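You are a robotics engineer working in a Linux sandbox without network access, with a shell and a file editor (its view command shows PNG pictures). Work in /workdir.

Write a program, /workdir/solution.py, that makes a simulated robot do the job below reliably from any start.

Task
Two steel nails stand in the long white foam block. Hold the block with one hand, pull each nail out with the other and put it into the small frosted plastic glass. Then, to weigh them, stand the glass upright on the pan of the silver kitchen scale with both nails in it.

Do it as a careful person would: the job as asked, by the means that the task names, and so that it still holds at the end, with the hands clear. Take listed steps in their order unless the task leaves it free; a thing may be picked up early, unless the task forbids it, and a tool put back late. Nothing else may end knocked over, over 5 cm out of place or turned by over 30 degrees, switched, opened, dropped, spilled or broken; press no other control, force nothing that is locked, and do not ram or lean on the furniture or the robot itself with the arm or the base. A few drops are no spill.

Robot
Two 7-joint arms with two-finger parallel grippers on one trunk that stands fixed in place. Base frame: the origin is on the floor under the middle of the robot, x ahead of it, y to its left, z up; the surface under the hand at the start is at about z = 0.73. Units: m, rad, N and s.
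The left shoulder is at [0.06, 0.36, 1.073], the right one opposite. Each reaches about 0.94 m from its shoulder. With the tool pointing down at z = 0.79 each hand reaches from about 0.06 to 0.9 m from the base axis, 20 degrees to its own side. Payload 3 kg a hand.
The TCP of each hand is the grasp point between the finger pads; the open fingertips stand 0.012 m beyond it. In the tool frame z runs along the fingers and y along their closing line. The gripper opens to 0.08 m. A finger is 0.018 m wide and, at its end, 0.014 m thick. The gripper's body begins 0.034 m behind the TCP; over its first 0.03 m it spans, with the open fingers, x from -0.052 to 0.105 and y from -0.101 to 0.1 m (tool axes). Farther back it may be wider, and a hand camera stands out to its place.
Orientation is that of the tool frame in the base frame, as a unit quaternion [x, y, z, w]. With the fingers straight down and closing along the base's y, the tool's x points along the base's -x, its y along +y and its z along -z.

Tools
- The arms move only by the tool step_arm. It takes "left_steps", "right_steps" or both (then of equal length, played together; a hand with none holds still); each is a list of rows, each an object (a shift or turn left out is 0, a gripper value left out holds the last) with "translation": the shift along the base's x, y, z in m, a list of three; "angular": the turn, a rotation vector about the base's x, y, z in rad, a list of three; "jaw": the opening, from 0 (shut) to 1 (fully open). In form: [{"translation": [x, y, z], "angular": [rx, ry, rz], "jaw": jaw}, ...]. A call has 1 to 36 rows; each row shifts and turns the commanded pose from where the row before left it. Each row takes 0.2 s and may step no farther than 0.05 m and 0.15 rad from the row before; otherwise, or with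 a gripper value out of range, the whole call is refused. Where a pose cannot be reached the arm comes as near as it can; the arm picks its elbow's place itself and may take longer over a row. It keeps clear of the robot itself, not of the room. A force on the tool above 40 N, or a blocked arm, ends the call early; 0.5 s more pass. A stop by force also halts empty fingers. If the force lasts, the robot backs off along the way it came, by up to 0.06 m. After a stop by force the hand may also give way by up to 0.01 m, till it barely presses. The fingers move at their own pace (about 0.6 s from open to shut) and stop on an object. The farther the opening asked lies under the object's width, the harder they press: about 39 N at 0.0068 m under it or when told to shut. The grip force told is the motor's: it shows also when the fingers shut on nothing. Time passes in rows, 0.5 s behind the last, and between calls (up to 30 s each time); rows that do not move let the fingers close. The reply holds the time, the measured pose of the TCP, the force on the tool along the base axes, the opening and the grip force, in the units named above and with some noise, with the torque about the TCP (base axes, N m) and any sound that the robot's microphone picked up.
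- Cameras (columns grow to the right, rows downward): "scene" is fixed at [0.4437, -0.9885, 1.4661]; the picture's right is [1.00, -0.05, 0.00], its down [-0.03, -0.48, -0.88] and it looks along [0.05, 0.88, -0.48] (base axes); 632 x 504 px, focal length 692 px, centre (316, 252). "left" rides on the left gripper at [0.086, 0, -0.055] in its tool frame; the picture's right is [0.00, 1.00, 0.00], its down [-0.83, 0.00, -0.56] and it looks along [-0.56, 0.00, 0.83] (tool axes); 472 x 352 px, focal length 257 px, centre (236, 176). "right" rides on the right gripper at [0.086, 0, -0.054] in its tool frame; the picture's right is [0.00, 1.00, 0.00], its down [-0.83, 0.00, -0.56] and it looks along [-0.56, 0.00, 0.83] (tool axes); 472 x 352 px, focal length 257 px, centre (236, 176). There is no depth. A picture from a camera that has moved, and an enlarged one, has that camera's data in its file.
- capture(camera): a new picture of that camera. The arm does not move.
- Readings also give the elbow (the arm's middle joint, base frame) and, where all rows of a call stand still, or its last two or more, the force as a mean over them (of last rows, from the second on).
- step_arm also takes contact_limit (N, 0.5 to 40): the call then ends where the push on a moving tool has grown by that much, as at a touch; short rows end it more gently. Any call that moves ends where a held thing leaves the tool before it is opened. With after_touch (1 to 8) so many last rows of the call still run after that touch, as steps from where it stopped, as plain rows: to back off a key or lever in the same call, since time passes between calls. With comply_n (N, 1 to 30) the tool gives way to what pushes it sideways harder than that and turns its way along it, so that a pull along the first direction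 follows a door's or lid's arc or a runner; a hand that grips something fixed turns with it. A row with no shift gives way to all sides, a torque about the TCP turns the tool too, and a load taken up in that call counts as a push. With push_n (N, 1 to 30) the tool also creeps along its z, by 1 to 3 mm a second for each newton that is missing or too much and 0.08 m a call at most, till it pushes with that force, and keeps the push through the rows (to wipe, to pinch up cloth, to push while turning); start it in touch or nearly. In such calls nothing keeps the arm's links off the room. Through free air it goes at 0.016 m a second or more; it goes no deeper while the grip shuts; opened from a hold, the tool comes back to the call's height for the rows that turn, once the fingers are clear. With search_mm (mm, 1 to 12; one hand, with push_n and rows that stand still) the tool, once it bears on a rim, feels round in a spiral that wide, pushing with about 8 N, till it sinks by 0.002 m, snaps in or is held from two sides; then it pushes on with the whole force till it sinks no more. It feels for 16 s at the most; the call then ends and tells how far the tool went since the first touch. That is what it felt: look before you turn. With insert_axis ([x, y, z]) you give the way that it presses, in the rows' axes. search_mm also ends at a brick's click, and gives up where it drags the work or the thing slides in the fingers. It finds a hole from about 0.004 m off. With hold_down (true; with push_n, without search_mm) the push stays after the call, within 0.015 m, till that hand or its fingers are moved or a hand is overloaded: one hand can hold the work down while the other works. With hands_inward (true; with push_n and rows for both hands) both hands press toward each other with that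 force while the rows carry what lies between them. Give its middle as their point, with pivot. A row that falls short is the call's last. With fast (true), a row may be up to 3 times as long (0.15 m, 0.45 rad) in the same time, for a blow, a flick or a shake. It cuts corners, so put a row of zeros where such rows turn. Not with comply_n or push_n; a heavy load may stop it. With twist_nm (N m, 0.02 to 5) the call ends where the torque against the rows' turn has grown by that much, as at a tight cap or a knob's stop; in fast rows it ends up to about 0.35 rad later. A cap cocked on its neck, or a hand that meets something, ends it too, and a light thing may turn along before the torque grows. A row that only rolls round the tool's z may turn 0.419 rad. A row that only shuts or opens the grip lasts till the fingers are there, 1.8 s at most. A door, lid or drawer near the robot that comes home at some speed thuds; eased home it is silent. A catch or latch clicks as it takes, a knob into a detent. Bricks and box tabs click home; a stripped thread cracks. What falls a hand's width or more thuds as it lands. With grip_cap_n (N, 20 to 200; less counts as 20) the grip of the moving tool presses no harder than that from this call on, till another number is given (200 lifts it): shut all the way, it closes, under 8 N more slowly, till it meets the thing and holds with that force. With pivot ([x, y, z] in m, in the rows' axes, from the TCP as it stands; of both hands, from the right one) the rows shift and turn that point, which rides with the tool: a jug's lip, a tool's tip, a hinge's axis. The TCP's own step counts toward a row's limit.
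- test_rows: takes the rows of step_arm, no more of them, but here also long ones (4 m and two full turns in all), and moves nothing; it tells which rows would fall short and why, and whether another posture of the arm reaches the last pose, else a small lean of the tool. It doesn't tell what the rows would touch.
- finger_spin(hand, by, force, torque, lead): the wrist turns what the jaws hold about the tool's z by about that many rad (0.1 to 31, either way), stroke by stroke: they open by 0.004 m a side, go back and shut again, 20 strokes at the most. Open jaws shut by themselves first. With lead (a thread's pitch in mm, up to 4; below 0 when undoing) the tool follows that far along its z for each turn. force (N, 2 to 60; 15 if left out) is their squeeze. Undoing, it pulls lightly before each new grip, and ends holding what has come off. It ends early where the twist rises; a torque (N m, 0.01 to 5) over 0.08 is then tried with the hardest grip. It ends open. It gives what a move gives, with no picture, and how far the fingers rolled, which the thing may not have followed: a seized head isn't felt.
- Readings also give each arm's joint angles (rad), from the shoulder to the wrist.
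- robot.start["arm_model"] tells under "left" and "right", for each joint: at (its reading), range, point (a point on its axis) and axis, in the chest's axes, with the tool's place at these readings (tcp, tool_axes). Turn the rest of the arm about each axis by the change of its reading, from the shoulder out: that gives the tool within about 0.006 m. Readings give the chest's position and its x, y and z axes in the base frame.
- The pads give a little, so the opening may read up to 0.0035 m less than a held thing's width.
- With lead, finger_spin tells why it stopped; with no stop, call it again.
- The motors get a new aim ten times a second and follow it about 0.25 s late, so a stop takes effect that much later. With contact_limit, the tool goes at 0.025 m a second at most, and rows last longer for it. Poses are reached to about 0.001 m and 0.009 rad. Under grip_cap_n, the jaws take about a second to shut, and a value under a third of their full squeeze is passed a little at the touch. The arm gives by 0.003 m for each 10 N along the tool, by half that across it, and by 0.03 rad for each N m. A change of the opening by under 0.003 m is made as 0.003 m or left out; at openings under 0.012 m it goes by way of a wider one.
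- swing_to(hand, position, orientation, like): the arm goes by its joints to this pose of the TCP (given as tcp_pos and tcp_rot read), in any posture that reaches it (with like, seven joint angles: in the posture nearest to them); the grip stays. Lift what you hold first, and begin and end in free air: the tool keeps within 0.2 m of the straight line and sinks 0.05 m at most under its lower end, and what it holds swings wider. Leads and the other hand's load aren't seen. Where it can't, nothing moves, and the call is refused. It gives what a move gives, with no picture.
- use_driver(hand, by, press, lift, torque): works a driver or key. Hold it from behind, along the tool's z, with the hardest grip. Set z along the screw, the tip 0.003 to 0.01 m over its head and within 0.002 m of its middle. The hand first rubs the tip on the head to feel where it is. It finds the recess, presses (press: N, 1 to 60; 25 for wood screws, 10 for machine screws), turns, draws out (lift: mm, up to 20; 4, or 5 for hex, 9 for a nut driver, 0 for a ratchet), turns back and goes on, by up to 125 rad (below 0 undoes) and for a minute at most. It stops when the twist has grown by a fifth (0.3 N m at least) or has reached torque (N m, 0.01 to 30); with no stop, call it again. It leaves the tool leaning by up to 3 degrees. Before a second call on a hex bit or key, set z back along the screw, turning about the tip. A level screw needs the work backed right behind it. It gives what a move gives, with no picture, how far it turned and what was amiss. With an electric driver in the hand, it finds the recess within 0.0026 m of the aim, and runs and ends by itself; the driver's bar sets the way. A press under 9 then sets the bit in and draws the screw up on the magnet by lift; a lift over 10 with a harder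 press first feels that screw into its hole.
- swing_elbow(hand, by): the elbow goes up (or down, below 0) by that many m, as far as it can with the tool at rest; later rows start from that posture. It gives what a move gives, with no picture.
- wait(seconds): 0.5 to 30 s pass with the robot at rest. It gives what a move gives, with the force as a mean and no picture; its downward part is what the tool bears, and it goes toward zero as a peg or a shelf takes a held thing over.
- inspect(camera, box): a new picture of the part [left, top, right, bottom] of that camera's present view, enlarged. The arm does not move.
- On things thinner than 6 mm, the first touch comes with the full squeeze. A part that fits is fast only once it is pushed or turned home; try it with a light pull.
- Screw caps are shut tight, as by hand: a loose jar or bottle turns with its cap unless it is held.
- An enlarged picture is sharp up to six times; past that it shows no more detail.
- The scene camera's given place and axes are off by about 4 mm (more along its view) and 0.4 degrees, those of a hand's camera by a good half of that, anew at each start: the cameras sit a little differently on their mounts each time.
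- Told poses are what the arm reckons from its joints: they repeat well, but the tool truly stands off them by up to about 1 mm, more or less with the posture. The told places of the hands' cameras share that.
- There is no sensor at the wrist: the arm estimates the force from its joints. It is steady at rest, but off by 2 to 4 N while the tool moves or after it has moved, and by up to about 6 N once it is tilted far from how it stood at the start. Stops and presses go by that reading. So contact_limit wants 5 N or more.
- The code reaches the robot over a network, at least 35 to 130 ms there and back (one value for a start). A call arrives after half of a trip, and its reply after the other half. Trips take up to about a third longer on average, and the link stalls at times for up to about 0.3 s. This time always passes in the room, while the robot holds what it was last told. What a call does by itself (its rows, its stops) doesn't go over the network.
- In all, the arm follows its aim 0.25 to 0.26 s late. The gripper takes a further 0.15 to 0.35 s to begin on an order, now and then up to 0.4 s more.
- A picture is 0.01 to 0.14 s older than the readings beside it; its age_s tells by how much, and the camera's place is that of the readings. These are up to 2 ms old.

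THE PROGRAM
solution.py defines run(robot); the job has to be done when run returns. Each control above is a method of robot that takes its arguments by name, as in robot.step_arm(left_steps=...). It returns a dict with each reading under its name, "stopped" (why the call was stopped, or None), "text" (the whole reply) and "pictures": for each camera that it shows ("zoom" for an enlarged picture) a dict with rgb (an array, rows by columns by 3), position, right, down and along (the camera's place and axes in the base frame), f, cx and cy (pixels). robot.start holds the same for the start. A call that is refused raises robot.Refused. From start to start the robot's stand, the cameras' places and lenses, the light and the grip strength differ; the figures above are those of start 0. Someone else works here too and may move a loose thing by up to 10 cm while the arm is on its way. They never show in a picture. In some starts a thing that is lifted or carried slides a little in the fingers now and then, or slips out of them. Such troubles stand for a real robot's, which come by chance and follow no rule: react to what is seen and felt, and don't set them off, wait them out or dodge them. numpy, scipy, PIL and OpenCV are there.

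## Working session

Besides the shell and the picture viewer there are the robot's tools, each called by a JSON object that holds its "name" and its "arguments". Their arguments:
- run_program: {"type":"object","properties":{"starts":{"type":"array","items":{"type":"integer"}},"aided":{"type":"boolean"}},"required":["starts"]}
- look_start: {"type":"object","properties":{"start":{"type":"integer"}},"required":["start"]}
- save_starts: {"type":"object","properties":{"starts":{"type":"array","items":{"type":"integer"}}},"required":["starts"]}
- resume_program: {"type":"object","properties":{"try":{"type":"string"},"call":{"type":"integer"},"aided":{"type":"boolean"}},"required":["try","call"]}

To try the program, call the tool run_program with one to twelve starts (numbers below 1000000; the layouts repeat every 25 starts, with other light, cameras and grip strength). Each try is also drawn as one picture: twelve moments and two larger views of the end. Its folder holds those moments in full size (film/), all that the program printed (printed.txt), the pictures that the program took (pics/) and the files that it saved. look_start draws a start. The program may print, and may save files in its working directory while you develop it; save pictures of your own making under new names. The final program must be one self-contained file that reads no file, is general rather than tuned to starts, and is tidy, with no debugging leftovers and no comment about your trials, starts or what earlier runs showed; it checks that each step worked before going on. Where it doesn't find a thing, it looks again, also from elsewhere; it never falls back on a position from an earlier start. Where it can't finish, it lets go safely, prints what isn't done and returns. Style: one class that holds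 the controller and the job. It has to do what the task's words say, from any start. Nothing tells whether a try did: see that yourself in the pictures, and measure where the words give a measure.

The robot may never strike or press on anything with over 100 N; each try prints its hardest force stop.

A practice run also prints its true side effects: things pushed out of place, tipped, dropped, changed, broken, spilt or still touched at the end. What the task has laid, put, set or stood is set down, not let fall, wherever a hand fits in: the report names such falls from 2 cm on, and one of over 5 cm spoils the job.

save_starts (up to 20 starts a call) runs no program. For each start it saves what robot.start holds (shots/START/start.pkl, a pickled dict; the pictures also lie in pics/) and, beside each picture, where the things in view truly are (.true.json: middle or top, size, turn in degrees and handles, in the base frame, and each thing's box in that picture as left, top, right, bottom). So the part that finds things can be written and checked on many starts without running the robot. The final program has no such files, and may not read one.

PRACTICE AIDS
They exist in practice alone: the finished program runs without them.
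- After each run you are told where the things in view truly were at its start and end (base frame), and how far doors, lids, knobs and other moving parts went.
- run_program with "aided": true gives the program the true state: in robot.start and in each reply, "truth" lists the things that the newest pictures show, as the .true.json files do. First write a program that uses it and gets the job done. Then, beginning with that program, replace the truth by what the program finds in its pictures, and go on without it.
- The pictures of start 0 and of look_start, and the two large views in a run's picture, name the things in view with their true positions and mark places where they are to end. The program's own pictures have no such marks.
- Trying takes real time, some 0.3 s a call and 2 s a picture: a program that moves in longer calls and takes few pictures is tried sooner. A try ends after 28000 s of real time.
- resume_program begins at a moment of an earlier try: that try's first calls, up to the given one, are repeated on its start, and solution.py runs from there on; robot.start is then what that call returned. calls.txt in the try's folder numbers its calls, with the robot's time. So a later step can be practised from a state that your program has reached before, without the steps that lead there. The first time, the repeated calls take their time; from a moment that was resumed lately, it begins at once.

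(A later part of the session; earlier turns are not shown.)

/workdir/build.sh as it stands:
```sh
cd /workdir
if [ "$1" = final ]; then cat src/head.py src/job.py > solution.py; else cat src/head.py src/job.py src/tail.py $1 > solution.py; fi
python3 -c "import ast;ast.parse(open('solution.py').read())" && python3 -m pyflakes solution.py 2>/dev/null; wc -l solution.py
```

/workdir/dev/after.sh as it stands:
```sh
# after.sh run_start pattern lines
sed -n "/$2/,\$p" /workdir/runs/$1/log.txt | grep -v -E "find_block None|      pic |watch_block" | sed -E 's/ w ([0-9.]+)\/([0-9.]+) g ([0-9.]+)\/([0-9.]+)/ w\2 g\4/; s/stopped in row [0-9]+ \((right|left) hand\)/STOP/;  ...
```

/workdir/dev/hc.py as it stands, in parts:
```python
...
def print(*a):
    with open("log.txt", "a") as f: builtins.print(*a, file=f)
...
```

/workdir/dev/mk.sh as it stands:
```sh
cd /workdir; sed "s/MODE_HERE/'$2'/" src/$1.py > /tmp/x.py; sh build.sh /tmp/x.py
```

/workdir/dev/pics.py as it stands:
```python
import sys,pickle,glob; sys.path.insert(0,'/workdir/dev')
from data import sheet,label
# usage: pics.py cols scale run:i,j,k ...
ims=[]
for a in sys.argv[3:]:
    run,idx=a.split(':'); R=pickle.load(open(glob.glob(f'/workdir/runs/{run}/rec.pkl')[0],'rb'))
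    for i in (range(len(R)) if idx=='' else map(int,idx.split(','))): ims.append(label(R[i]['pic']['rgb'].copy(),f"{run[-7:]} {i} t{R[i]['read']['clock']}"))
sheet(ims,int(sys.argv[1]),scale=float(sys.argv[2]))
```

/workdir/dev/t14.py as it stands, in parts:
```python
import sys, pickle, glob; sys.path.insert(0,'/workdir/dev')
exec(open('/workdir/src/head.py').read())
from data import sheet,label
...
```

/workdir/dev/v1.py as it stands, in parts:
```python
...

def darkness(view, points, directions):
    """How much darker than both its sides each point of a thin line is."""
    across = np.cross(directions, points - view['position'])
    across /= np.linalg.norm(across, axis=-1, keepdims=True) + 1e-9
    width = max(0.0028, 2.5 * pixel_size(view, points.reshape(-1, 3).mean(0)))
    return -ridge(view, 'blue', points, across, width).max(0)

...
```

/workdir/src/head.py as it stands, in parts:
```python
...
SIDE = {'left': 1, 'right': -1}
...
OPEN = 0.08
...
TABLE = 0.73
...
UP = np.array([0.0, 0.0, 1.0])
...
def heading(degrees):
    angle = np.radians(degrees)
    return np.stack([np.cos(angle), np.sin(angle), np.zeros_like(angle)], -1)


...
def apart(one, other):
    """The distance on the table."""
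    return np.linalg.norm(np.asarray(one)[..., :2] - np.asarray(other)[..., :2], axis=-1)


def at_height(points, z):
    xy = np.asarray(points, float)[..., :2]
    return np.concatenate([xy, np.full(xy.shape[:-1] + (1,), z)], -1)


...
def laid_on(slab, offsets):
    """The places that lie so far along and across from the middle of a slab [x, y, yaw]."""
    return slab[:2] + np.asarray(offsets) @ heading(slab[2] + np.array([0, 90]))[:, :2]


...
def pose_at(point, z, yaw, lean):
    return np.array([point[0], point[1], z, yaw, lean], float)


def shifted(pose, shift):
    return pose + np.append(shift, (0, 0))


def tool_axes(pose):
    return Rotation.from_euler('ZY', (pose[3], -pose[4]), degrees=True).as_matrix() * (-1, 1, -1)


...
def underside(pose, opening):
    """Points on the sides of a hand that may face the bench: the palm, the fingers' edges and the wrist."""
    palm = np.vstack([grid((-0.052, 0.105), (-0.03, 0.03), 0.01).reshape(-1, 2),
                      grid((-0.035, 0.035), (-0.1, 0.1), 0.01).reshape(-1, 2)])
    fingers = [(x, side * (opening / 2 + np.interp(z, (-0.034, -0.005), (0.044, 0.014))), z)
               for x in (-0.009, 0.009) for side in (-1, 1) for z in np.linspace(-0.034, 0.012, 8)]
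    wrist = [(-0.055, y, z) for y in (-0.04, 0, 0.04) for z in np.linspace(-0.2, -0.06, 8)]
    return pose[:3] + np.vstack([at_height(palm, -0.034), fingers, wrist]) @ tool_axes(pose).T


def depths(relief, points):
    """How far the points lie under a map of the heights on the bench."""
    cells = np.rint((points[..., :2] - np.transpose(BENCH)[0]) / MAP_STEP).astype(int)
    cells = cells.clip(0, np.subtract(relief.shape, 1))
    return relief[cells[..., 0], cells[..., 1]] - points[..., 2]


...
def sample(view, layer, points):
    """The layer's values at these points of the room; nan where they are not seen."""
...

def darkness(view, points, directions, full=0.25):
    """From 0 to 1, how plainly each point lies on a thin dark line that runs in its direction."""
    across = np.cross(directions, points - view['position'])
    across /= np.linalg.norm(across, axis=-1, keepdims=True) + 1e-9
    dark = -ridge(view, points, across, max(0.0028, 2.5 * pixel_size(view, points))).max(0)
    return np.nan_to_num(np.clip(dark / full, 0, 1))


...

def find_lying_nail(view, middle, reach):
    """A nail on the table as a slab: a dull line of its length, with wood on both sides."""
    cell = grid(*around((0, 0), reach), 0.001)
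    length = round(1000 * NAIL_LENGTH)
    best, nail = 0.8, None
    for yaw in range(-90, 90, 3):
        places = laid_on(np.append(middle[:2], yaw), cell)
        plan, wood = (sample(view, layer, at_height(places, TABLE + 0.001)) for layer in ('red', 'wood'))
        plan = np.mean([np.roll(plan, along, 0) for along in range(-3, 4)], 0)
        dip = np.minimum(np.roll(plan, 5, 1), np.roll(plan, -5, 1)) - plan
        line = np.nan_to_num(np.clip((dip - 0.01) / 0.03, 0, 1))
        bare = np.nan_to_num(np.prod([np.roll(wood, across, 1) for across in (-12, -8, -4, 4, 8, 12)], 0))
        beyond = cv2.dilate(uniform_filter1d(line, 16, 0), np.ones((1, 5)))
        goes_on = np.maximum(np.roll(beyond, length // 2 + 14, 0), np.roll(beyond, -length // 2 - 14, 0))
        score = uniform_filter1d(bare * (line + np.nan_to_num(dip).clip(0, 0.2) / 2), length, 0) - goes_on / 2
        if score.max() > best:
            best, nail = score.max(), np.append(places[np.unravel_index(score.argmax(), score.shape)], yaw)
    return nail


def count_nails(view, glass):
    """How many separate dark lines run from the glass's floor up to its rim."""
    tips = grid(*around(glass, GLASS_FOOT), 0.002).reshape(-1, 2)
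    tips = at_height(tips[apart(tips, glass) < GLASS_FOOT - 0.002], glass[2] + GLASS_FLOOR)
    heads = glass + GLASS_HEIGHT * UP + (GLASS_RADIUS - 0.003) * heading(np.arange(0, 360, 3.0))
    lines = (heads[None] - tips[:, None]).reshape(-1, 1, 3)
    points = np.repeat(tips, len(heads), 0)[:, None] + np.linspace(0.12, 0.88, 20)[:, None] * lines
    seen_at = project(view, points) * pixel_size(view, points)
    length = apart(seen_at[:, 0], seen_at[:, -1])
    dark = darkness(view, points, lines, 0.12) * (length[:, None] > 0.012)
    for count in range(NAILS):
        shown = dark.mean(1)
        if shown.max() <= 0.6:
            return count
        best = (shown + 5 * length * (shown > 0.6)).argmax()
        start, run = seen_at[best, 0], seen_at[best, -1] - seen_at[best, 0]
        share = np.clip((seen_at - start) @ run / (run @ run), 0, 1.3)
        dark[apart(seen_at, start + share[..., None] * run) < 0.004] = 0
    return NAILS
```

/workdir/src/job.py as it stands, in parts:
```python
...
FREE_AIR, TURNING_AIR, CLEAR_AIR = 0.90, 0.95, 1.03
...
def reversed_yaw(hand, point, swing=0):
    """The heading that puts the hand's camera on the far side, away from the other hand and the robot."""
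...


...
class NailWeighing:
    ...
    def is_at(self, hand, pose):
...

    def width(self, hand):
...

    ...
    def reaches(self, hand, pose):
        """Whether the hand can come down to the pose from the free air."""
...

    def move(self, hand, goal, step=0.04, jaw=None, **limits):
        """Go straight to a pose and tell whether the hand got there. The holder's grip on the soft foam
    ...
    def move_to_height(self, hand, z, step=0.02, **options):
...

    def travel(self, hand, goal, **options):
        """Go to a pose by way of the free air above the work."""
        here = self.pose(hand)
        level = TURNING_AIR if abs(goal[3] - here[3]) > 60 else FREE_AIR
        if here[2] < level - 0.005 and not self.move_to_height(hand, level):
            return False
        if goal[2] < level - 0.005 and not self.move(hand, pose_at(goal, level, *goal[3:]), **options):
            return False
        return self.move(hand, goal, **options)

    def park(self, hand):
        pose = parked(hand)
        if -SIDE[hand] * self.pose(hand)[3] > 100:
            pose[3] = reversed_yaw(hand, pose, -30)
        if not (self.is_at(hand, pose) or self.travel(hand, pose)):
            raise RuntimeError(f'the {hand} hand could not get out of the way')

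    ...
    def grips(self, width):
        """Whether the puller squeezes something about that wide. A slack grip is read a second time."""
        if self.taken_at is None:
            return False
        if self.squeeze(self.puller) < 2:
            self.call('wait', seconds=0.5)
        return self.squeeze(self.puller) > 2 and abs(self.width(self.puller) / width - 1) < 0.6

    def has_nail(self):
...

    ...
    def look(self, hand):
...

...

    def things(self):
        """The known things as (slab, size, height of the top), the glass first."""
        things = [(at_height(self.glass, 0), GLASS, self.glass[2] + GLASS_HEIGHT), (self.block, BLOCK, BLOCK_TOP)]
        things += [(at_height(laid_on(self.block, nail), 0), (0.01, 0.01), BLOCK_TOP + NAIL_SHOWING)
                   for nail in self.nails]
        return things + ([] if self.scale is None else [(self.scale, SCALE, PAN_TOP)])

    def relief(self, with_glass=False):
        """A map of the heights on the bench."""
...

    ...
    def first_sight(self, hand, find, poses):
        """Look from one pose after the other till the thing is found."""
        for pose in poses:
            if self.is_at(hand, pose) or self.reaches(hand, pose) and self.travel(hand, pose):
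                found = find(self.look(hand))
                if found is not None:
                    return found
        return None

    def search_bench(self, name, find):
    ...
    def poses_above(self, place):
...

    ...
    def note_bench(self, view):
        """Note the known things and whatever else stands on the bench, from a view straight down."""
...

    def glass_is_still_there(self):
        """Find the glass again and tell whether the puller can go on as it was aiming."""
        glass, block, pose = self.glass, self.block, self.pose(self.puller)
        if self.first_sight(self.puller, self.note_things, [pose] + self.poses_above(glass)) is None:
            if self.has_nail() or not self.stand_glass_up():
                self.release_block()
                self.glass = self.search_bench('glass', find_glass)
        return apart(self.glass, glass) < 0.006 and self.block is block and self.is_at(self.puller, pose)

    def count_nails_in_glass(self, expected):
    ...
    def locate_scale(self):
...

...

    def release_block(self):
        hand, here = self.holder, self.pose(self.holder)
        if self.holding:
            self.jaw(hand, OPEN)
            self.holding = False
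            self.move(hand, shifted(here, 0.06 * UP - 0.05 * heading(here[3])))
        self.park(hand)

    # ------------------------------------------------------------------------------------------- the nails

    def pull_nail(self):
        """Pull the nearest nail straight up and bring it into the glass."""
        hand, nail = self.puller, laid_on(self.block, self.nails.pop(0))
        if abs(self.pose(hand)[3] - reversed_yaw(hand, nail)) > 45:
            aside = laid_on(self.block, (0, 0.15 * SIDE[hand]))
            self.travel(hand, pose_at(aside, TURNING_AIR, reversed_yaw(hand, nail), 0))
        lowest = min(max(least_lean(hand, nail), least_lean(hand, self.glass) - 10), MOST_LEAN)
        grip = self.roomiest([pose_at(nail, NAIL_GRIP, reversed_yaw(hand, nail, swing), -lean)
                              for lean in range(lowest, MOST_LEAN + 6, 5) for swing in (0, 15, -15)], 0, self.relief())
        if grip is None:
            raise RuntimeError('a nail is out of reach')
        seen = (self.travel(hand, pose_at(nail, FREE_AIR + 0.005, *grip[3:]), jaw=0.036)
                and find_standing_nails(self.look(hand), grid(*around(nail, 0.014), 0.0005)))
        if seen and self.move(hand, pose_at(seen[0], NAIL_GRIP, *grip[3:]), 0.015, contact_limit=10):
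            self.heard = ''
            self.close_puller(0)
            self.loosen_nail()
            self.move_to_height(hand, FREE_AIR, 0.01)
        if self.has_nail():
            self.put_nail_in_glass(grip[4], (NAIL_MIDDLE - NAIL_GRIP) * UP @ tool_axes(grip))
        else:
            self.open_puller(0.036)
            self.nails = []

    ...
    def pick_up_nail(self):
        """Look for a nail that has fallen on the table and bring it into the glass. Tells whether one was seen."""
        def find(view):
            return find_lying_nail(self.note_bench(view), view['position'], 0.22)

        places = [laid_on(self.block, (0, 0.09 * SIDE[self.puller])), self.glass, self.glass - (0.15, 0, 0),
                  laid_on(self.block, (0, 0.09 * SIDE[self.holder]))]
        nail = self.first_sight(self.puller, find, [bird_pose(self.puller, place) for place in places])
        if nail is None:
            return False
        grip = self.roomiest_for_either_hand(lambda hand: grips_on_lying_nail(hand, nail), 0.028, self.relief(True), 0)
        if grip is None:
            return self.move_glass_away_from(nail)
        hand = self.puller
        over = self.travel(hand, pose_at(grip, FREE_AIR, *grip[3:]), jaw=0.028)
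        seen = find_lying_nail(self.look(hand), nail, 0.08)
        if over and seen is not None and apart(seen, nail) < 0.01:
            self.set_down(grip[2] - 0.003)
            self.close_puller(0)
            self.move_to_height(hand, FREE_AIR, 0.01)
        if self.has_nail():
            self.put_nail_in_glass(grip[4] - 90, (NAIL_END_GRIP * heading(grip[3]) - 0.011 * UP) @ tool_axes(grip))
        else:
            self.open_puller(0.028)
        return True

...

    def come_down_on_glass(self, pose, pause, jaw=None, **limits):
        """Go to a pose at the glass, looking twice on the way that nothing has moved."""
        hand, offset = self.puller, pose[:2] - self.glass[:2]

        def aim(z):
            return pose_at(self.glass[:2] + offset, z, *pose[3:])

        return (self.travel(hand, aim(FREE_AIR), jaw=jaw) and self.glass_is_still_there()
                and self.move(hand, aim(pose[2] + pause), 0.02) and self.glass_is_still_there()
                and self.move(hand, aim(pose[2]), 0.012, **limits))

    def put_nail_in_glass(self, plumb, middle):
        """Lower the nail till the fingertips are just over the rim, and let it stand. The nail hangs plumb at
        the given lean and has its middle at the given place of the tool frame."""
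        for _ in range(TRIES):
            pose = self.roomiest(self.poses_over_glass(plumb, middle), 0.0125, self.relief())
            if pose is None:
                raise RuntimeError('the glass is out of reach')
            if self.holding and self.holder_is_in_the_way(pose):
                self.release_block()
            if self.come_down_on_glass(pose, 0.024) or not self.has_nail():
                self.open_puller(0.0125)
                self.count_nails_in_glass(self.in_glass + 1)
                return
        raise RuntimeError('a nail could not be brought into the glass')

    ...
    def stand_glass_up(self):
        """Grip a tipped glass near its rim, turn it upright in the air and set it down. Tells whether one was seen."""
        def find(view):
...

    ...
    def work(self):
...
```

```bash
cd /workdir && python3 - <<'EOF'
import re
h=open('src/head.py').read(); j=open('src/job.py').read()
def rep(s,a,b):
    assert s.count(a)==1,(s.count(a),a); return s.replace(a,b)
h=rep(h,"def darkness(view, points, directions, full=0.25):","def darkness(view, points, directions):")
h=rep(h,"np.clip(dark / full, 0, 1)","np.clip(dark / 0.25, 0, 1)")
h=rep(h,"darkness(view, points, lines, 0.12)","darkness(view, points, lines)")
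h=rep(h,'''face the bench: the palm, the fingers' edges and the wrist."""''','''face the bench: palm, fingers' edges, wrist and camera."""''')
h=rep(h,'''    return pose[:3] + np.vstack([at_height(palm, -0.034), fingers, wrist]) @ tool_axes(pose).T
''','''    camera = [(x, y, z) for x, z in ((0.115, -0.05), (0.125, -0.065), (0.125, -0.09)) for y in (-0.03, 0, 0.03)]
    return pose[:3] + np.vstack([at_height(palm, -0.034), fingers, wrist, camera]) @ tool_axes(pose).T
''')
h=rep(h,'''def find_lying_nail(view, middle, reach):
    """A nail on the table as a slab: a dull line of its length, with wood on both sides."""''','''def find_lying_nail(view, relief, middle, reach):
    """A nail on the table as a slab: a dull line of its length, with bare wood on both sides."""''')
h=rep(h,'''        places = laid_on(np.append(middle[:2], yaw), cell)
        plan, wood = (sample(view, layer, at_height(places, TABLE + 0.001)) for layer in ('red', 'wood'))
''','''        places = at_height(laid_on(np.append(middle[:2], yaw), cell), TABLE + 0.001)
        plan, wood = sample(view, 'red', places), sample(view, 'wood', places) * (depths(relief, places) < 0)
''')
h=rep(h,"np.append(places[np.unravel_index(score.argmax(), score.shape)], yaw)","at_height(places[np.unravel_index(score.argmax(), score.shape)], yaw)")
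j=rep(j,"abs(self.width(self.puller) / width - 1) < 0.6","abs(self.width(self.puller) / width - 1) < 0.8")
j=rep(j,'''        """Go to a pose by way of the free air above the work."""
        here = self.pose(hand)
        level = TURNING_AIR if abs(goal[3] - here[3]) > 60 else FREE_AIR
        if here[2] < level - 0.005 and not self.move_to_height(hand, level):
            return False
        if goal[2] < level - 0.005 and not self.move(hand, pose_at(goal, level, *goal[3:]), **options):
            return False
        return self.move(hand, goal, **options)
''','''        """Go to a pose by way of the free air above the work."""
        here = self.pose(hand)
        level = TURNING_AIR if abs(goal[3] - here[3]) > 60 else FREE_AIR
        if here[2] < level - 0.005 and not self.move_to_height(hand, level):
            return False
        if goal[2] < level - 0.005 and not self.move(hand, pose_at(goal, level, *goal[3:]), **options):
            return False
        return self.move(hand, goal, **options)
''')
j=rep(j,'''        """Look from one pose after the other till the thing is found."""
        for pose in poses:
            if self.is_at(hand, pose) or self.reaches(hand, pose) and self.travel(hand, pose):
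''','''        """Look from one pose after the other till the thing is found. Empty fingers open out of the picture."""
        jaw = OPEN if hand == self.holder or self.taken_at is None else None
        for pose in poses:
            if self.is_at(hand, pose) or self.reaches(hand, pose) and self.travel(hand, pose, jaw=jaw):
''')
j=rep(j,'''        """Find the glass again and tell whether the puller can go on as it was aiming."""
        glass, block, pose = self.glass, self.block, self.pose(self.puller)
        if self.first_sight(self.puller, self.note_things, [pose] + self.poses_above(glass)) is None:
            if self.has_nail() or not self.stand_glass_up():
                self.release_block()
                self.glass = self.search_bench('glass', find_glass)
        return apart(self.glass, glass) < 0.006 and self.block is block and self.is_at(self.puller, pose)
''','''        """Find the glass again, from above if it doesn't show from here, and tell whether all is as it was."""
        glass, block = self.glass, self.block
        if self.first_sight(self.puller, self.note_things, [self.pose(self.puller)] + self.poses_above(glass)) is None:
            if self.has_nail() or not self.stand_glass_up():
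                self.release_block()
                self.glass = self.search_bench('glass', find_glass)
            return False
        return apart(self.glass, glass) < 0.006 and self.block is block
''')
j=rep(j,'''        """Go to a pose at the glass, looking twice on the way that nothing has moved."""
        hand, offset = self.puller, pose[:2] - self.glass[:2]

        def aim(z):
            return pose_at(self.glass[:2] + offset, z, *pose[3:])

        return (self.travel(hand, aim(FREE_AIR), jaw=jaw) and self.glass_is_still_there()
                and self.move(hand, aim(pose[2] + pause), 0.02) and self.glass_is_still_there()
                and self.move(hand, aim(pose[2]), 0.012, **limits))
''','''        """Go to a pose at the glass, looking twice on the way that nothing has moved. Where the fingers hide
        the glass, one look from above takes the place of both."""
        hand, offset = self.puller, pose[:2] - self.glass[:2]

        def aim(z):
            return pose_at(self.glass[:2] + offset, z, *pose[3:])

        if not (self.travel(hand, aim(FREE_AIR), jaw=jaw) and self.glass_is_still_there()):
            return False
        in_sight = self.pose(hand)[2] < TURNING_AIR
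        if in_sight and not (self.move(hand, aim(pose[2] + pause), 0.02) and self.glass_is_still_there()):
            return False
        if self.pose(hand)[2] > TURNING_AIR and not self.travel(hand, aim(FREE_AIR)):
            return False
        return self.move(hand, aim(pose[2]), 0.012, **limits)
''')
j=rep(j,'''        def find(view):
            return find_lying_nail(self.note_bench(view), view['position'], 0.22)

        places''','''        def find(view):
            self.note_bench(view)
            return find_lying_nail(view, self.relief(), view['position'], 0.22)

        self.locate_scale()
        places''')
j=rep(j,"seen = find_lying_nail(self.look(hand), nail, 0.08)","seen = find_lying_nail(self.look(hand), self.relief(), nail, 0.08)")
open('src/head.py','w').write(h); open('src/job.py','w').write(j)
EOF
sh dev/mk.sh x3 nail
```

```text
1191 solution.py
```

```bash
cd /workdir && python3 - <<'EOF'
j=open('src/job.py').read()
def rep(s,a,b):
    assert s.count(a)==1,(s.count(a),a); return s.replace(a,b)
a=j.index("    def travel("); b=j.index("    def park(")
j=j[:a]+'''    def travel(self, hand, goal, jaw=None, **last_leg):
        """Go to a pose by way of the free air above the work, unless it lies straight above or below."""
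        here = self.pose(hand)
        level = TURNING_AIR if abs(goal[3] - here[3]) > 60 else FREE_AIR
        if apart(here, goal) > 0.012 or abs(goal - here)[3:].max() > 4:
            if here[2] < level - 0.005 and not self.move_to_height(hand, level):
                return False
            if goal[2] < level - 0.005 and not self.move(hand, pose_at(goal, level, *goal[3:]), jaw=jaw):
                return False
        return self.move(hand, goal, jaw=jaw, **last_leg)

'''+j[b:]
a=j.index("    def come_down_on_glass("); b=j.index("    def put_nail_in_glass(")
j=j[:a]+'''    def come_down_on_glass(self, pose, pause, jaw=None, **limits):
        """Go to a pose at the glass, looking twice on the way that nothing has moved."""
        hand, offset = self.puller, pose[:2] - self.glass[:2]

        def aim(z):
            return pose_at(self.glass[:2] + offset, z, *pose[3:])

        return (self.travel(hand, aim(FREE_AIR), jaw) and self.glass_is_still_there()
                and self.travel(hand, aim(pose[2] + pause), step=0.02) and self.glass_is_still_there()
                and self.travel(hand, aim(pose[2]), step=0.012, **limits))

'''+j[b:]
open('src/job.py','w').write(j)
EOF
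sh dev/mk.sh x3 nail
```

```text
1186 solution.py
```

{"name": "run_program", "arguments": {"starts": [1,2,3,4], "aided": true}}

```text
start 1: the program ran to its end; ended at 191 s after 167 calls; force stops 0; side effects: none; picture: runs/023_start1/film.png
truly, at the start (base frame, m): polystyrene foam block middle [0.75, 0.05, 0.776], turned -180.0 degrees; frosted plastic glass middle [0.75, -0.1, 0.763], turned 90.0 degrees; kitchen scale pan top [0.412, -0.03, 0.748], turned 90.0 degrees; plastic bowl middle [0.62, -0.23, 0.761], turned 90.0 degrees; wooden cube middle [0.52, -0.362, 0.75], turned 98.0 degrees; wooden cube middle [0.705, -0.375, 0.75], turned 60.0 degrees; steel nail middle [0.701, 0.053, 0.835], turned -180.0 degrees; wooden cube middle [0.645, -0.445, 0.75], turned 102.0 degrees; plastic bowl middle [0.506, 0.324, 0.761], turned 90.0 degrees; wooden cube middle [0.615, -0.505, 0.75], turned 117.0 degrees; kitchen scale tare button middle [0.516, 0.025, 0.749], slid to -0.0 (shut 0.0, open 0.002); funnel middle [0.35, -0.25, 0.792], turned 110.0 degrees; steel nail middle [0.795, 0.052, 0.835], turned -180.0 degrees; teaspoon middle [0.39, 0.14, 0.737], turned 170.0 degrees; wooden cube middle [0.51, -0.552, 0.75], turned 68.0 degrees; wooden cube middle [0.715, -0.56, 0.75], turned 131.0 degrees
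truly, at the end (base frame, m): polystyrene foam block middle [0.75, 0.05, 0.776], turned 180.0 degrees; frosted plastic glass middle [0.409, -0.029, 0.781], turned 90.0 degrees; kitchen scale pan top [0.412, -0.03, 0.748], turned 90.0 degrees; steel nail middle [0.395, -0.034, 0.787], turned 165.0 degrees; kitchen scale middle [0.43, -0.03, 0.739], turned 90.0 degrees; plastic bowl middle [0.506, 0.324, 0.761], turned 90.0 degrees; teaspoon middle [0.39, 0.14, 0.737], turned 170.0 degrees; kitchen scale tare button middle [0.516, 0.025, 0.749], slid to -0.0 (shut 0.0, open 0.002); funnel middle [0.35, -0.25, 0.792], turned 110.0 degrees; crumpled tissue middle [0.357, 0.445, 0.747], its own corners [[0.381, 0.5, 0.752], [0.391, 0.506, 0.759], [0.292, 0.475, 0.739], [0.296, 0.476, 0.734]], 28% lying open; deep plastic plate middle [0.338, 0.435, 0.746], turned 90.0 degrees; plastic bowl middle [0.62, -0.23, 0.761], turned 90.0 degrees
truly, parts that move: kitchen scale tare button slides from 0 (shut) to 2 (open) mm: -0 at the start, -0 to -0 on the way, -0 at the end
Not done: 1 of 2 nails were seen in the glass.

start 2: the program ran to its end; ended at 74 s after 64 calls; force stops 0; side effects: none; picture: runs/023_start2/film.png
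truly, at the start (base frame, m): polystyrene foam block middle [0.75, 0.15, 0.776], turned -180.0 degrees; frosted plastic glass middle [0.75, 0.0, 0.763], turned 90.0 degrees; kitchen scale pan top [0.412, 0.07, 0.748], turned 90.0 degrees; plastic bowl middle [0.62, -0.13, 0.761], turned 90.0 degrees; plastic bowl middle [0.506, 0.424, 0.761], turned 90.0 degrees; wooden cube middle [0.705, -0.275, 0.75], turned 60.0 degrees; wooden cube middle [0.52, -0.262, 0.75], turned 98.0 degrees; wooden cube middle [0.645, -0.345, 0.75], turned 102.0 degrees; steel nail middle [0.701, 0.153, 0.835], turned -180.0 degrees; steel nail middle [0.795, 0.152, 0.835], turned -180.0 degrees; wooden cube middle [0.615, -0.405, 0.75], turned 117.0 degrees; crumpled tissue middle [0.357, 0.545, 0.747], its own corners [[0.381, 0.6, 0.752], [0.391, 0.606, 0.759], [0.292, 0.575, 0.739], [0.296, 0.576, 0.734]], 28% lying open; teaspoon middle [0.39, 0.24, 0.737], turned 170.0 degrees; kitchen scale tare button middle [0.516, 0.125, 0.749], slid to -0.0 (shut 0.0, open 0.002); deep plastic plate middle [0.338, 0.535, 0.746], turned 90.0 degrees; funnel middle [0.35, -0.15, 0.792], turned 110.0 degrees
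truly, at the end (base frame, m): polystyrene foam block middle [0.75, 0.151, 0.776], turned -180.0 degrees; frosted plastic glass middle [0.75, 0.0, 0.763], turned 90.0 degrees; kitchen scale tare button middle [0.516, 0.125, 0.749], slid to -0.0 (shut 0.0, open 0.002); steel nail middle [0.795, 0.152, 0.836], turned -173.0 degrees; kitchen scale middle [0.43, 0.07, 0.739], turned 90.0 degrees; teaspoon middle [0.39, 0.24, 0.737], turned 170.0 degrees; steel nail middle [0.676, -0.015, 0.732], turned -33.0 degrees; plastic bowl middle [0.506, 0.424, 0.761], turned 90.0 degrees; plastic bowl middle [0.62, -0.13, 0.761], turned 90.0 degrees; plastic spoon middle [0.932, 0.446, 0.785], turned 31.0 degrees; large plastic mug middle [0.949, 0.44, 0.773], turned -60.0 degrees
truly, parts that move: kitchen scale tare button slides from 0 (shut) to 2 (open) mm: -0 at the start, -0 to -0 on the way, -0 at the end
Stopped: the left hand could not get out of the way.
Not done: 0 of 2 nails were seen in the glass.
Not done: the glass does not stand on the scale.

start 3: the program ran to its end; ended at 231 s after 196 calls; force stops 0; side effects: none; picture: runs/023_start3/film.png
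truly, at the start (base frame, m): polystyrene foam block middle [0.75, 0.1, 0.776], turned -180.0 degrees; frosted plastic glass middle [0.75, -0.05, 0.763], turned 90.0 degrees; kitchen scale pan top [0.412, 0.02, 0.748], turned 90.0 degrees; plastic bowl middle [0.62, -0.18, 0.761], turned 90.0 degrees; wooden cube middle [0.52, -0.312, 0.75], turned 98.0 degrees; wooden cube middle [0.705, -0.325, 0.75], turned 60.0 degrees; wooden cube middle [0.645, -0.395, 0.75], turned 102.0 degrees; wooden cube middle [0.615, -0.455, 0.75], turned 117.0 degrees; plastic bowl middle [0.506, 0.374, 0.761], turned 90.0 degrees; teaspoon middle [0.39, 0.19, 0.737], turned 170.0 degrees; wooden cube middle [0.51, -0.502, 0.75], turned 68.0 degrees; funnel middle [0.35, -0.2, 0.792], turned 110.0 degrees; wooden cube middle [0.715, -0.51, 0.75], turned 131.0 degrees; kitchen scale tare button middle [0.516, 0.075, 0.749], slid to -0.0 (shut 0.0, open 0.002); sorting tray middle [0.37, -0.41, 0.745], turned 93.0 degrees; crumpled tissue middle [0.357, 0.495, 0.747], its own corners [[0.382, 0.55, 0.752], [0.391, 0.556, 0.759], [0.292, 0.525, 0.739], [0.296, 0.526, 0.734]], 28% lying open
truly, at the end (base frame, m): polystyrene foam block middle [0.75, 0.102, 0.776], turned 180.0 degrees; frosted plastic glass middle [0.411, 0.017, 0.781], turned 88.0 degrees; kitchen scale pan top [0.412, 0.02, 0.748], turned 90.0 degrees; steel nail middle [0.405, 0.005, 0.786], turned 168.0 degrees; steel nail middle [0.394, 0.026, 0.788], turned 104.0 degrees; kitchen scale middle [0.43, 0.02, 0.739], turned 90.0 degrees; plastic bowl middle [0.506, 0.374, 0.761], turned 90.0 degrees; teaspoon middle [0.39, 0.19, 0.737], turned 170.0 degrees; kitchen scale tare button middle [0.516, 0.075,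 0.749], slid to -0.0 (shut 0.0, open 0.002); funnel middle [0.35, -0.2, 0.792], turned 110.0 degrees; crumpled tissue middle [0.357, 0.495, 0.747], its own corners [[0.382, 0.55, 0.752], [0.391, 0.556, 0.759], [0.292, 0.525, 0.739], [0.296, 0.526, 0.734]], 28% lying open; deep plastic plate middle [0.338, 0.485, 0.746], turned 90.0 degrees; plastic bowl middle [0.62, -0.18, 0.761], turned 90.0 degrees; wooden cube middle [0.52, -0.312, 0.75], turned 98.0 degrees
truly, parts that move: kitchen scale tare button slides from 0 (shut) to 2 (open) mm: -0 at the start, -0 to -0 on the way, -0 at the end
Done: the glass stands on the scale with both nails in it.

start 4: the program ran to its end; ended at 148 s after 136 calls; force stops 0; side effects: none; picture: runs/023_start4/film.png
truly, at the start (base frame, m): polystyrene foam block middle [0.75, 0.05, 0.776], turned -180.0 degrees; frosted plastic glass middle [0.75, -0.1, 0.763], turned 90.0 degrees; kitchen scale pan top [0.412, -0.03, 0.748], turned 90.0 degrees; steel nail middle [0.701, 0.053, 0.835], turned -180.0 degrees; plastic bowl middle [0.506, 0.324, 0.761], turned 90.0 degrees; steel nail middle [0.795, 0.052, 0.835], turned -180.0 degrees; kitchen scale tare button middle [0.516, 0.025, 0.749], slid to -0.0 (shut 0.0, open 0.002); plastic bowl middle [0.62, -0.23, 0.761], turned 90.0 degrees; teaspoon middle [0.39, 0.14, 0.737], turned 170.0 degrees; wooden cube middle [0.52, -0.362, 0.75], turned 98.0 degrees; funnel middle [0.35, -0.25, 0.792], turned 110.0 degrees; kitchen scale middle [0.43, -0.03, 0.739], turned 90.0 degrees; wooden cube middle [0.705, -0.375, 0.75], turned 60.0 degrees; wooden cube middle [0.645, -0.445, 0.75], turned 102.0 degrees; crumpled tissue middle [0.357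, 0.445, 0.747], its own corners [[0.382, 0.5, 0.752], [0.391, 0.506, 0.759], [0.292, 0.475, 0.739], [0.296, 0.476, 0.734]], 28% lying open; plastic spoon middle [0.933, 0.346, 0.785], turned 31.0 degrees
truly, at the end (base frame, m): polystyrene foam block middle [0.75, 0.051, 0.776], turned 180.0 degrees; frosted plastic glass middle [0.412, -0.032, 0.781], turned 90.0 degrees; kitchen scale pan top [0.412, -0.03, 0.748], turned 90.0 degrees; steel nail middle [0.398, -0.038, 0.787], turned 155.0 degrees; kitchen scale middle [0.43, -0.03, 0.739], turned 90.0 degrees; plastic bowl middle [0.506, 0.324, 0.761], turned 90.0 degrees; teaspoon middle [0.39, 0.14, 0.737], turned 170.0 degrees; kitchen scale tare button middle [0.516, 0.025, 0.749], slid to -0.0 (shut 0.0, open 0.002); funnel middle [0.35, -0.25, 0.792], turned 110.0 degrees; crumpled tissue middle [0.357, 0.445, 0.747], its own corners [[0.382, 0.5, 0.752], [0.391, 0.506, 0.759], [0.292, 0.475, 0.739], [0.296, 0.476, 0.734]], 28% lying open; deep plastic plate middle [0.338, 0.435, 0.746], turned 90.0 degrees; plastic bowl middle [0.62, -0.23, 0.761], turned 90.0 degrees
truly, parts that move: kitchen scale tare button slides from 0 (shut) to 2 (open) mm: -0 at the start, -0 to -0 on the way, -0 at the end
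Not done: 1 of 2 nails were seen in the glass.
```

```bash
cd /workdir && for s in 1 2 4; do echo "=== $s"; sh dev/after.sh 023_start$s INJECT 200 | grep -v -E "find_glass \[|find_block \[|travel>move |move_to_height>move " | head -48; done
```

```text
=== 1
INJECT nail 0.1
 roomiest [0.744, -0.102, 0.811, 200.67, -7.0]
 gap_between 0.0322
39.4 r open_puller>jaw [ 0.749 -0.1 0.812] 201/-7 w0.0124 g0.1 F [-2.2, 1.4, -0.3] 
 count_nails 0
 count_nails 0
 count_nails 0
 roomiest [0.794, 0.048, 0.859, 209.092, -15.0]
 find_standing_nails [[0.7972, 0.0534]]
51.0 r pull_nail>move [0.797 0.054 0.859] 209/-15 w0.0364 g0.1 F [-1.6, 0.9, 0.1] 
53.5 r close_puller>jaw [0.797 0.054 0.86 ] 209/-15 w0.0024 g40.3 F [0.7, -0.5, 1.4] 
 roomiest [0.746, -0.101, 0.811, 200.674, -22.0]
 gap_between 0.0188
62.3 r open_puller>jaw [ 0.749 -0.1 0.811] 201/-22 w0.0124 g0.0 F [-1.4, 0.9, -0.8] 
 count_nails 1
 find_standing_nails []
 find_standing_nails []
 find_standing_nails []
 find_standing_nails []
79.0 l release_block>jaw [0.625 0.05 0.8 ] 0/38 w0.0796 g0.1 F [-0.6, 1.0, 1.3] 
79.9 l release_block>move [0.575 0.05 0.861] 0/38 w0.0796 g0.0 F [1.0, 0.5, 1.2] 
 find_scale [0.429, -0.0301, -0.2594]
 find_lying_nail [0.709, -0.0134, -78.0]
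 roomiest None
 roomiest None
 roomiest [0.75, -0.099, 0.783, 175.72, 0.0]
108.1 r close_puller>jaw [ 0.751 -0.099 0.782] 175/-0 w0.0597 g0.0 F [-1.5, 2.0, -0.5] 
109.8 r close_puller>jaw [ 0.751 -0.099 0.783] 175/-0 w0.0548 g14.3 F [-1.0, 1.6, -0.4] 
112.4 r carry_glass>move [ 0.751 -0.189 0.795] 176/-0 w0.0548 g14.6 F [-1.4, 2.1, 0.4] 
 FALSE move right [ 0.751 -0.189 0.78 175.529 -0.004] 0.003
116.0 r open_puller>jaw [ 0.751 -0.19 0.783] 175/0 w0.0798 g0.1 F [0.5, 2.5, 1.9] 
 count_nails 1
 find_standing_nails []
 find_standing_nails []
 find_standing_nails []
 find_standing_nails []
 find_scale [0.4289, -0.0294, -0.196]
 find_lying_nail [0.7086, -0.0138, -78.0]
 roomiest None
 roomiest None
 find_scale [0.4287, -0.0289, -0.3041]
 roomiest [0.751, -0.19, 0.783, 168.851, 0.0]
160.6 r close_puller>jaw [ 0.75 -0.191 0.782] 169/0 w0.0598 g0.1 F [-1.3, 1.0, -0.9] 
162.2 r close_puller>jaw [ 0.75 -0.191 0.783] 169/0 w0.0544 g10.1 F [-0.7, 0.8, -0.2] 
 find_scale [0.4285, -0.0289, -0.0963]
 scale_has_moved False
169.4 r carry_glass>move [ 0.41 -0.029 0.864] 169/0 w0.0544 g10.2 F [-0.2, 0.4, -0.6] 
 find_scale [0.4287, -0.0294, -0.0887]
=== 2
INJECT nail 0.7
 roomiest [0.744, -0.001, 0.811, 207.655, -17.0]
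 gap_between 0.0161
38.8 r open_puller>jaw [ 0.749 -0.001 0.811] 208/-17 w0.0126 g0.1 F [-0.1, 1.5, -1.9] 
 count_nails 0
 count_nails 0
 count_nails 0
 roomiest [0.794, 0.149, 0.859, 214.738, -35.0]
 find_standing_nails [[0.7965, 0.1549]]
52.6 r pull_nail>move [0.797 0.155 0.859] 215/-35 w0.0363 g0.0 F [0.0, 0.6, -1.9] 
55.2 r close_puller>jaw [0.797 0.155 0.859] 215/-35 w0.0024 g24.6 F [0.6, 0.6, -1.8] 
 roomiest [0.748, -0.001, 0.811, 207.551, -42.0]
 gap_between -0.0004
60.2 l release_block>jaw [0.626 0.15 0.8 ] 0/38 w0.0024 g24.6 F [-0.4, 3.4, -0.2] 
61.2 l release_block>move [0.575 0.15 0.86 ] 0/38 w0.0024 g25.3 F [1.8, 3.1, -0.1] 
 FALSE move left [0.5 0.34 1.03 0. 0. ]
 FALSE move right [ 0.797 0.156 0.889 214.806 -35.15 ] 0.01
 FALSE move right [ 0.797 0.156 0.856 214.806 -35.15 ] 0.003
70.7 r open_puller>jaw [0.797 0.156 0.9 ] 215/-35 w0.0276 g0.0 F [0.5, 0.0, -2.2] 
 FALSE move left [ 0.567 0.172 1.03 0.329 33.354] 0.04
=== 4
INJECT nail 0.3
 roomiest [0.746, -0.103, 0.811, 200.542, -7.0]
 gap_between 0.0349
37.0 r open_puller>jaw [ 0.748 -0.101 0.811] 200/-7 w0.0125 g0.1 F [0.9, 0.5, 1.3] 
 count_nails 0
 count_nails 0
 count_nails 0
 roomiest [0.795, 0.051, 0.859, 209.226, -15.0]
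 find_standing_nails [[0.7956, 0.0546]]
50.7 r pull_nail>move [0.796 0.055 0.859] 209/-15 w0.0357 g0.0 F [1.8, -0.2, 0.2] 
52.5 r close_puller>jaw [0.796 0.055 0.859] 209/-15 w0.0025 g32.4 F [2.2, -0.4, 0.3] 
 roomiest [0.747, -0.101, 0.811, 200.647, -22.0]
 gap_between 0.0207
61.5 r open_puller>jaw [ 0.748 -0.101 0.811] 201/-22 w0.0124 g0.1 F [1.6, 0.8, 1.2] 
 count_nails 1
 find_standing_nails []
 find_standing_nails []
 find_standing_nails []
 find_standing_nails []
77.9 l release_block>jaw [0.626 0.052 0.801] -0/38 w0.08 g0.0 F [0.8, -0.4, 2.3] 
79.1 l release_block>move [0.576 0.052 0.861] -0/38 w0.08 g0.1 F [1.7, 0.0, 2.1] 
 find_scale [0.4291, -0.0315, -0.2492]
 find_lying_nail None
 find_lying_nail None
 find_lying_nail None
 find_lying_nail [0.9052, 0.3413, -69.0]
 roomiest None
 roomiest None
 find_scale [0.4289, -0.031, -0.1924]
 roomiest [0.75, -0.099, 0.783, 175.72, 0.0]
122.7 r close_puller>jaw [ 0.75 -0.1 0.783] 176/-0 w0.06 g0.1 F [1.6, 0.3, 0.9] 
124.5 r close_puller>jaw [ 0.75 -0.1 0.783] 176/-0 w0.0554 g8.0 F [1.8, 0.2, 1.2] 
 find_scale [0.4286, -0.0303, -0.0441]
 scale_has_moved False
130.2 r carry_glass>move [ 0.411 -0.032 0.813] 176/-0 w0.0555 g8.6 F [2.5, -0.1, -0.1] 
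 find_scale [0.4292, -0.0317, -0.1222]
 scale_has_moved False
 FALSE move right [ 0.411 -0.032 0.798 175.873 -0.217] 0.003
134.3 r open_puller>jaw [ 0.412 -0.031 0.802] 176/-0 w0.08 g0.1 F [1.4, -0.5, 0.6] 
 count_nails 1
 find_glass None
 find_glass None
 count_nails 1
 count_nails 1
 find_scale [0.4287, -0.0312, -0.2791]
```

```bash
cd /workdir && sed -n '/gap_between -0.0004/,$p' runs/023_start2/log.txt | cut -c1-330; ls runs/023_start2/film; python3 - <<'EOF'
import cv2,glob,numpy as np
fs=sorted(glob.glob('/workdir/runs/023_start2/film/*.png'))[-4:]
ims=[cv2.imread(f) for f in fs]; print(ims[0].shape)
cv2.imwrite('/workdir/view/m.png',np.vstack([np.hstack(ims[:2]),np.hstack(ims[2:])]))
EOF
```

```text
         gap_between -0.0004
60.2 l put_nail_in_glass>release_block>jaw [0.626 0.15  0.8  ] 0/38 w 0.0801/0.0024 g 0.0/24.6 F [-0.4, 3.4, -0.2]  
61.2 l put_nail_in_glass>release_block>move [0.575 0.15  0.86 ] 0/38 w 0.0801/0.0024 g 0.1/25.3 F [1.8, 3.1, -0.1]  
62.5 l travel>move_to_height>move [0.575 0.149 0.901] 0/37 w 0.0801/0.0024 g 0.1/24.6 F [0.1, 2.6, -0.9]  
63.3 l park>travel>move [0.567 0.172 0.916] 0/33 w 0.0801/0.0024 g 0.0/24.9 F [1.5, 3.2, -1.5]  
   FALSE move left [0.5  0.34 1.03 0.   0.  ]
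64.2 r let_go>travel>move [0.797 0.156 0.9  ] 215/-35 w 0.0801/0.0024 g 0.0/25.0 F [0.7, 0.0, -2.1]  
65.1 r set_down>move_to_height>move [0.797 0.156 0.9  ] 215/-35 w 0.0801/0.0024 g 0.0/24.6 F [0.6, -0.1, -2.1]  
   FALSE move right [  0.797   0.156   0.889 214.806 -35.15 ] 0.01
68.8 r set_down>move_to_height>move [0.797 0.156 0.9  ] 215/-35 w 0.0801/0.0024 g 0.1/25.0 F [0.6, 0.0, -2.1]  
   FALSE move right [  0.797   0.156   0.856 214.806 -35.15 ] 0.003
70.7 r let_go>open_puller>jaw [0.797 0.156 0.9  ] 215/-35 w 0.0801/0.0276 g 0.0/0.0 F [0.5, 0.0, -2.2]  
71.5 r open_puller>move_to_height>move [0.797 0.156 0.9  ] 215/-35 w 0.0801/0.0276 g 0.0/0.0 F [0.5, 0.0, -2.1]  
72.4 l let_go>move_to_height>move [0.567 0.172 0.916] 0/33 w 0.0801/0.0276 g 0.1/0.0 F [1.2, 3.2, -1.4]  
   FALSE move left [ 0.567  0.172  1.03   0.329 33.354] 0.04
73.8 r let_go>move_to_height>move [0.796 0.155 1.03 ] 215/-35 w 0.0801/0.0276 g 0.0/0.0 F [1.9, 1.8, -2.4]  
00_0s.png
01_6s.png
02_13s.png
03_28s.png
04_33s.png
05_39s.png
06_44s.png
07_50s.png
08_55s.png
09_69s.png
10_74s.png
11_74s.png
(400, 640, 3)
```

View /workdir/view/m.png

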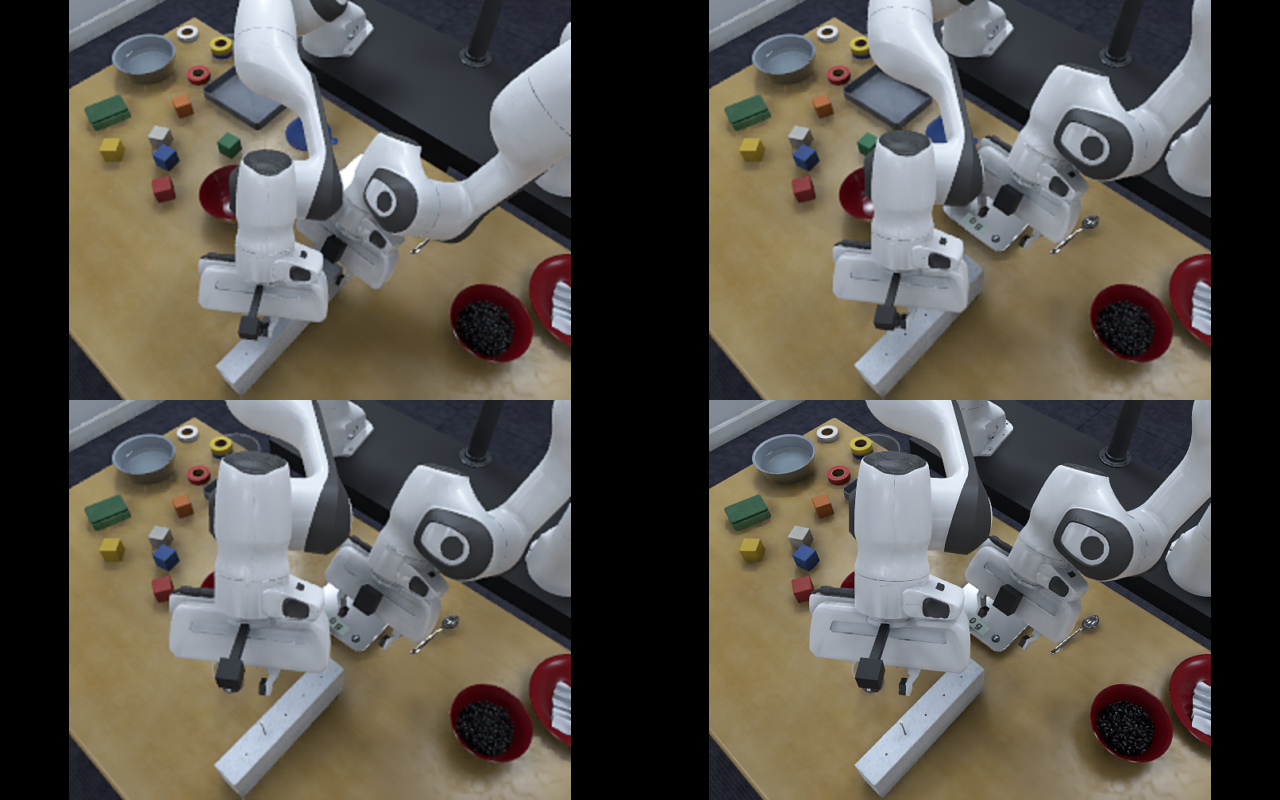

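```bash
cd /workdir && grep -n "pick_up_nail>first_sight>look" runs/023_start4/log.txt; python3 - <<'EOF'
import pickle
R=pickle.load(open('/workdir/runs/023_start4/rec.pkl','rb'))
for i in (28,29,30,31): print([(t['centre'],t.get('yaw'),t.get('tilt')) for t in R[i]['read']['truth'] if t['name']=='steel nail'])
EOF
python3 dev/pics.py 2 1.3 023_start4:28,29,30,31
```

```text
111:      pic 28 right pick_up_nail>first_sight>look
116:      pic 29 right pick_up_nail>first_sight>look
121:      pic 30 right pick_up_nail>first_sight>look
126:      pic 31 right pick_up_nail>first_sight>look
[([0.736, -0.106, 0.769], 154.0, 19), ([0.735, 0.0, 0.732], 134.0, 89)]
[([0.736, -0.106, 0.769], 154.0, 19), ([0.735, 0.0, 0.732], 134.0, 89)]
[([0.736, -0.106, 0.769], 154.0, 19), ([0.735, 0.0, 0.732], 134.0, 89)]
[([0.735, 0.0, 0.732], 134.0, 89), ([0.736, -0.106, 0.769], 154.0, 19)]
```

View /workdir/view/m.png

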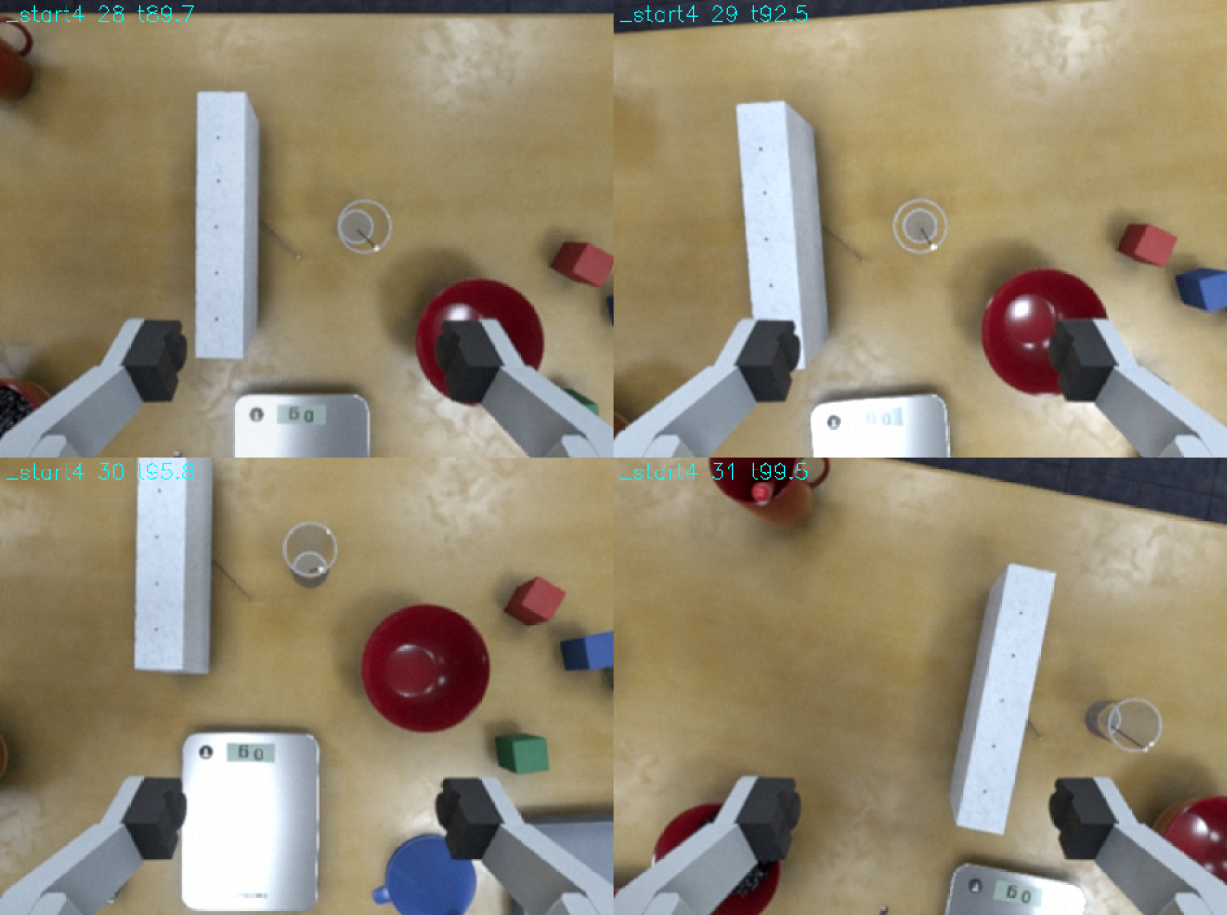

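```bash
cd /workdir && python3 - <<'EOF'
j=open('src/job.py').read()
def rep(s,a,b):
    assert s.count(a)==1,(s.count(a),a); return s.replace(a,b)
j=rep(j,'''    def release_block(self):
        hand, here = self.holder, self.pose(self.holder)
        if self.holding:
            self.jaw(hand, OPEN)
            self.holding = False
            self.move(hand, shifted(here, 0.06 * UP - 0.05 * heading(here[3])))
        self.park(hand)
''','''    def release_block(self):
        """Let the block go and leave sideways, because the puller's forearm may be overhead."""
        hand, here = self.holder, self.pose(self.holder)
        if self.holding:
            self.jaw(hand, OPEN)
            self.holding = False
            clear = shifted(here, 0.06 * UP - 0.05 * heading(here[3]))
            self.move(hand, clear)
            self.move(hand, shifted(clear, 0.04 * UP + 0.15 * SIDE[hand] * heading(here[3] + 90)))
        self.park(hand)
''')
j=rep(j,'''        if abs(self.pose(hand)[3] - reversed_yaw(hand, nail)) > 45:
            aside = laid_on(self.block, (0, 0.15 * SIDE[hand]))
            self.travel(hand, pose_at(aside, TURNING_AIR, reversed_yaw(hand, nail), 0))
''','''        if abs(self.pose(hand)[3] - reversed_yaw(hand, nail)) > 45:
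            self.travel(hand, pose_at(self.beside_block(hand, 0.15), TURNING_AIR, reversed_yaw(hand, nail), 0))
''')
j=rep(j,'''    def things(self):
''','''    def beside_block(self, hand, distance):
        return laid_on(self.block, (0, distance * SIDE[hand]))

    def things(self):
''')
j=rep(j,'''        places = [laid_on(self.block, (0, 0.09 * SIDE[self.puller])), self.glass, self.glass - (0.15, 0, 0),
                  laid_on(self.block, (0, 0.09 * SIDE[self.holder]))]
''','''        places = [self.beside_block(self.puller, 0.09), self.glass, self.glass - (0.15, 0, 0),
                  self.beside_block(self.holder, 0.09)]
''')
open('src/job.py','w').write(j)
EOF
sh build.sh
```

```text
1161 solution.py
```

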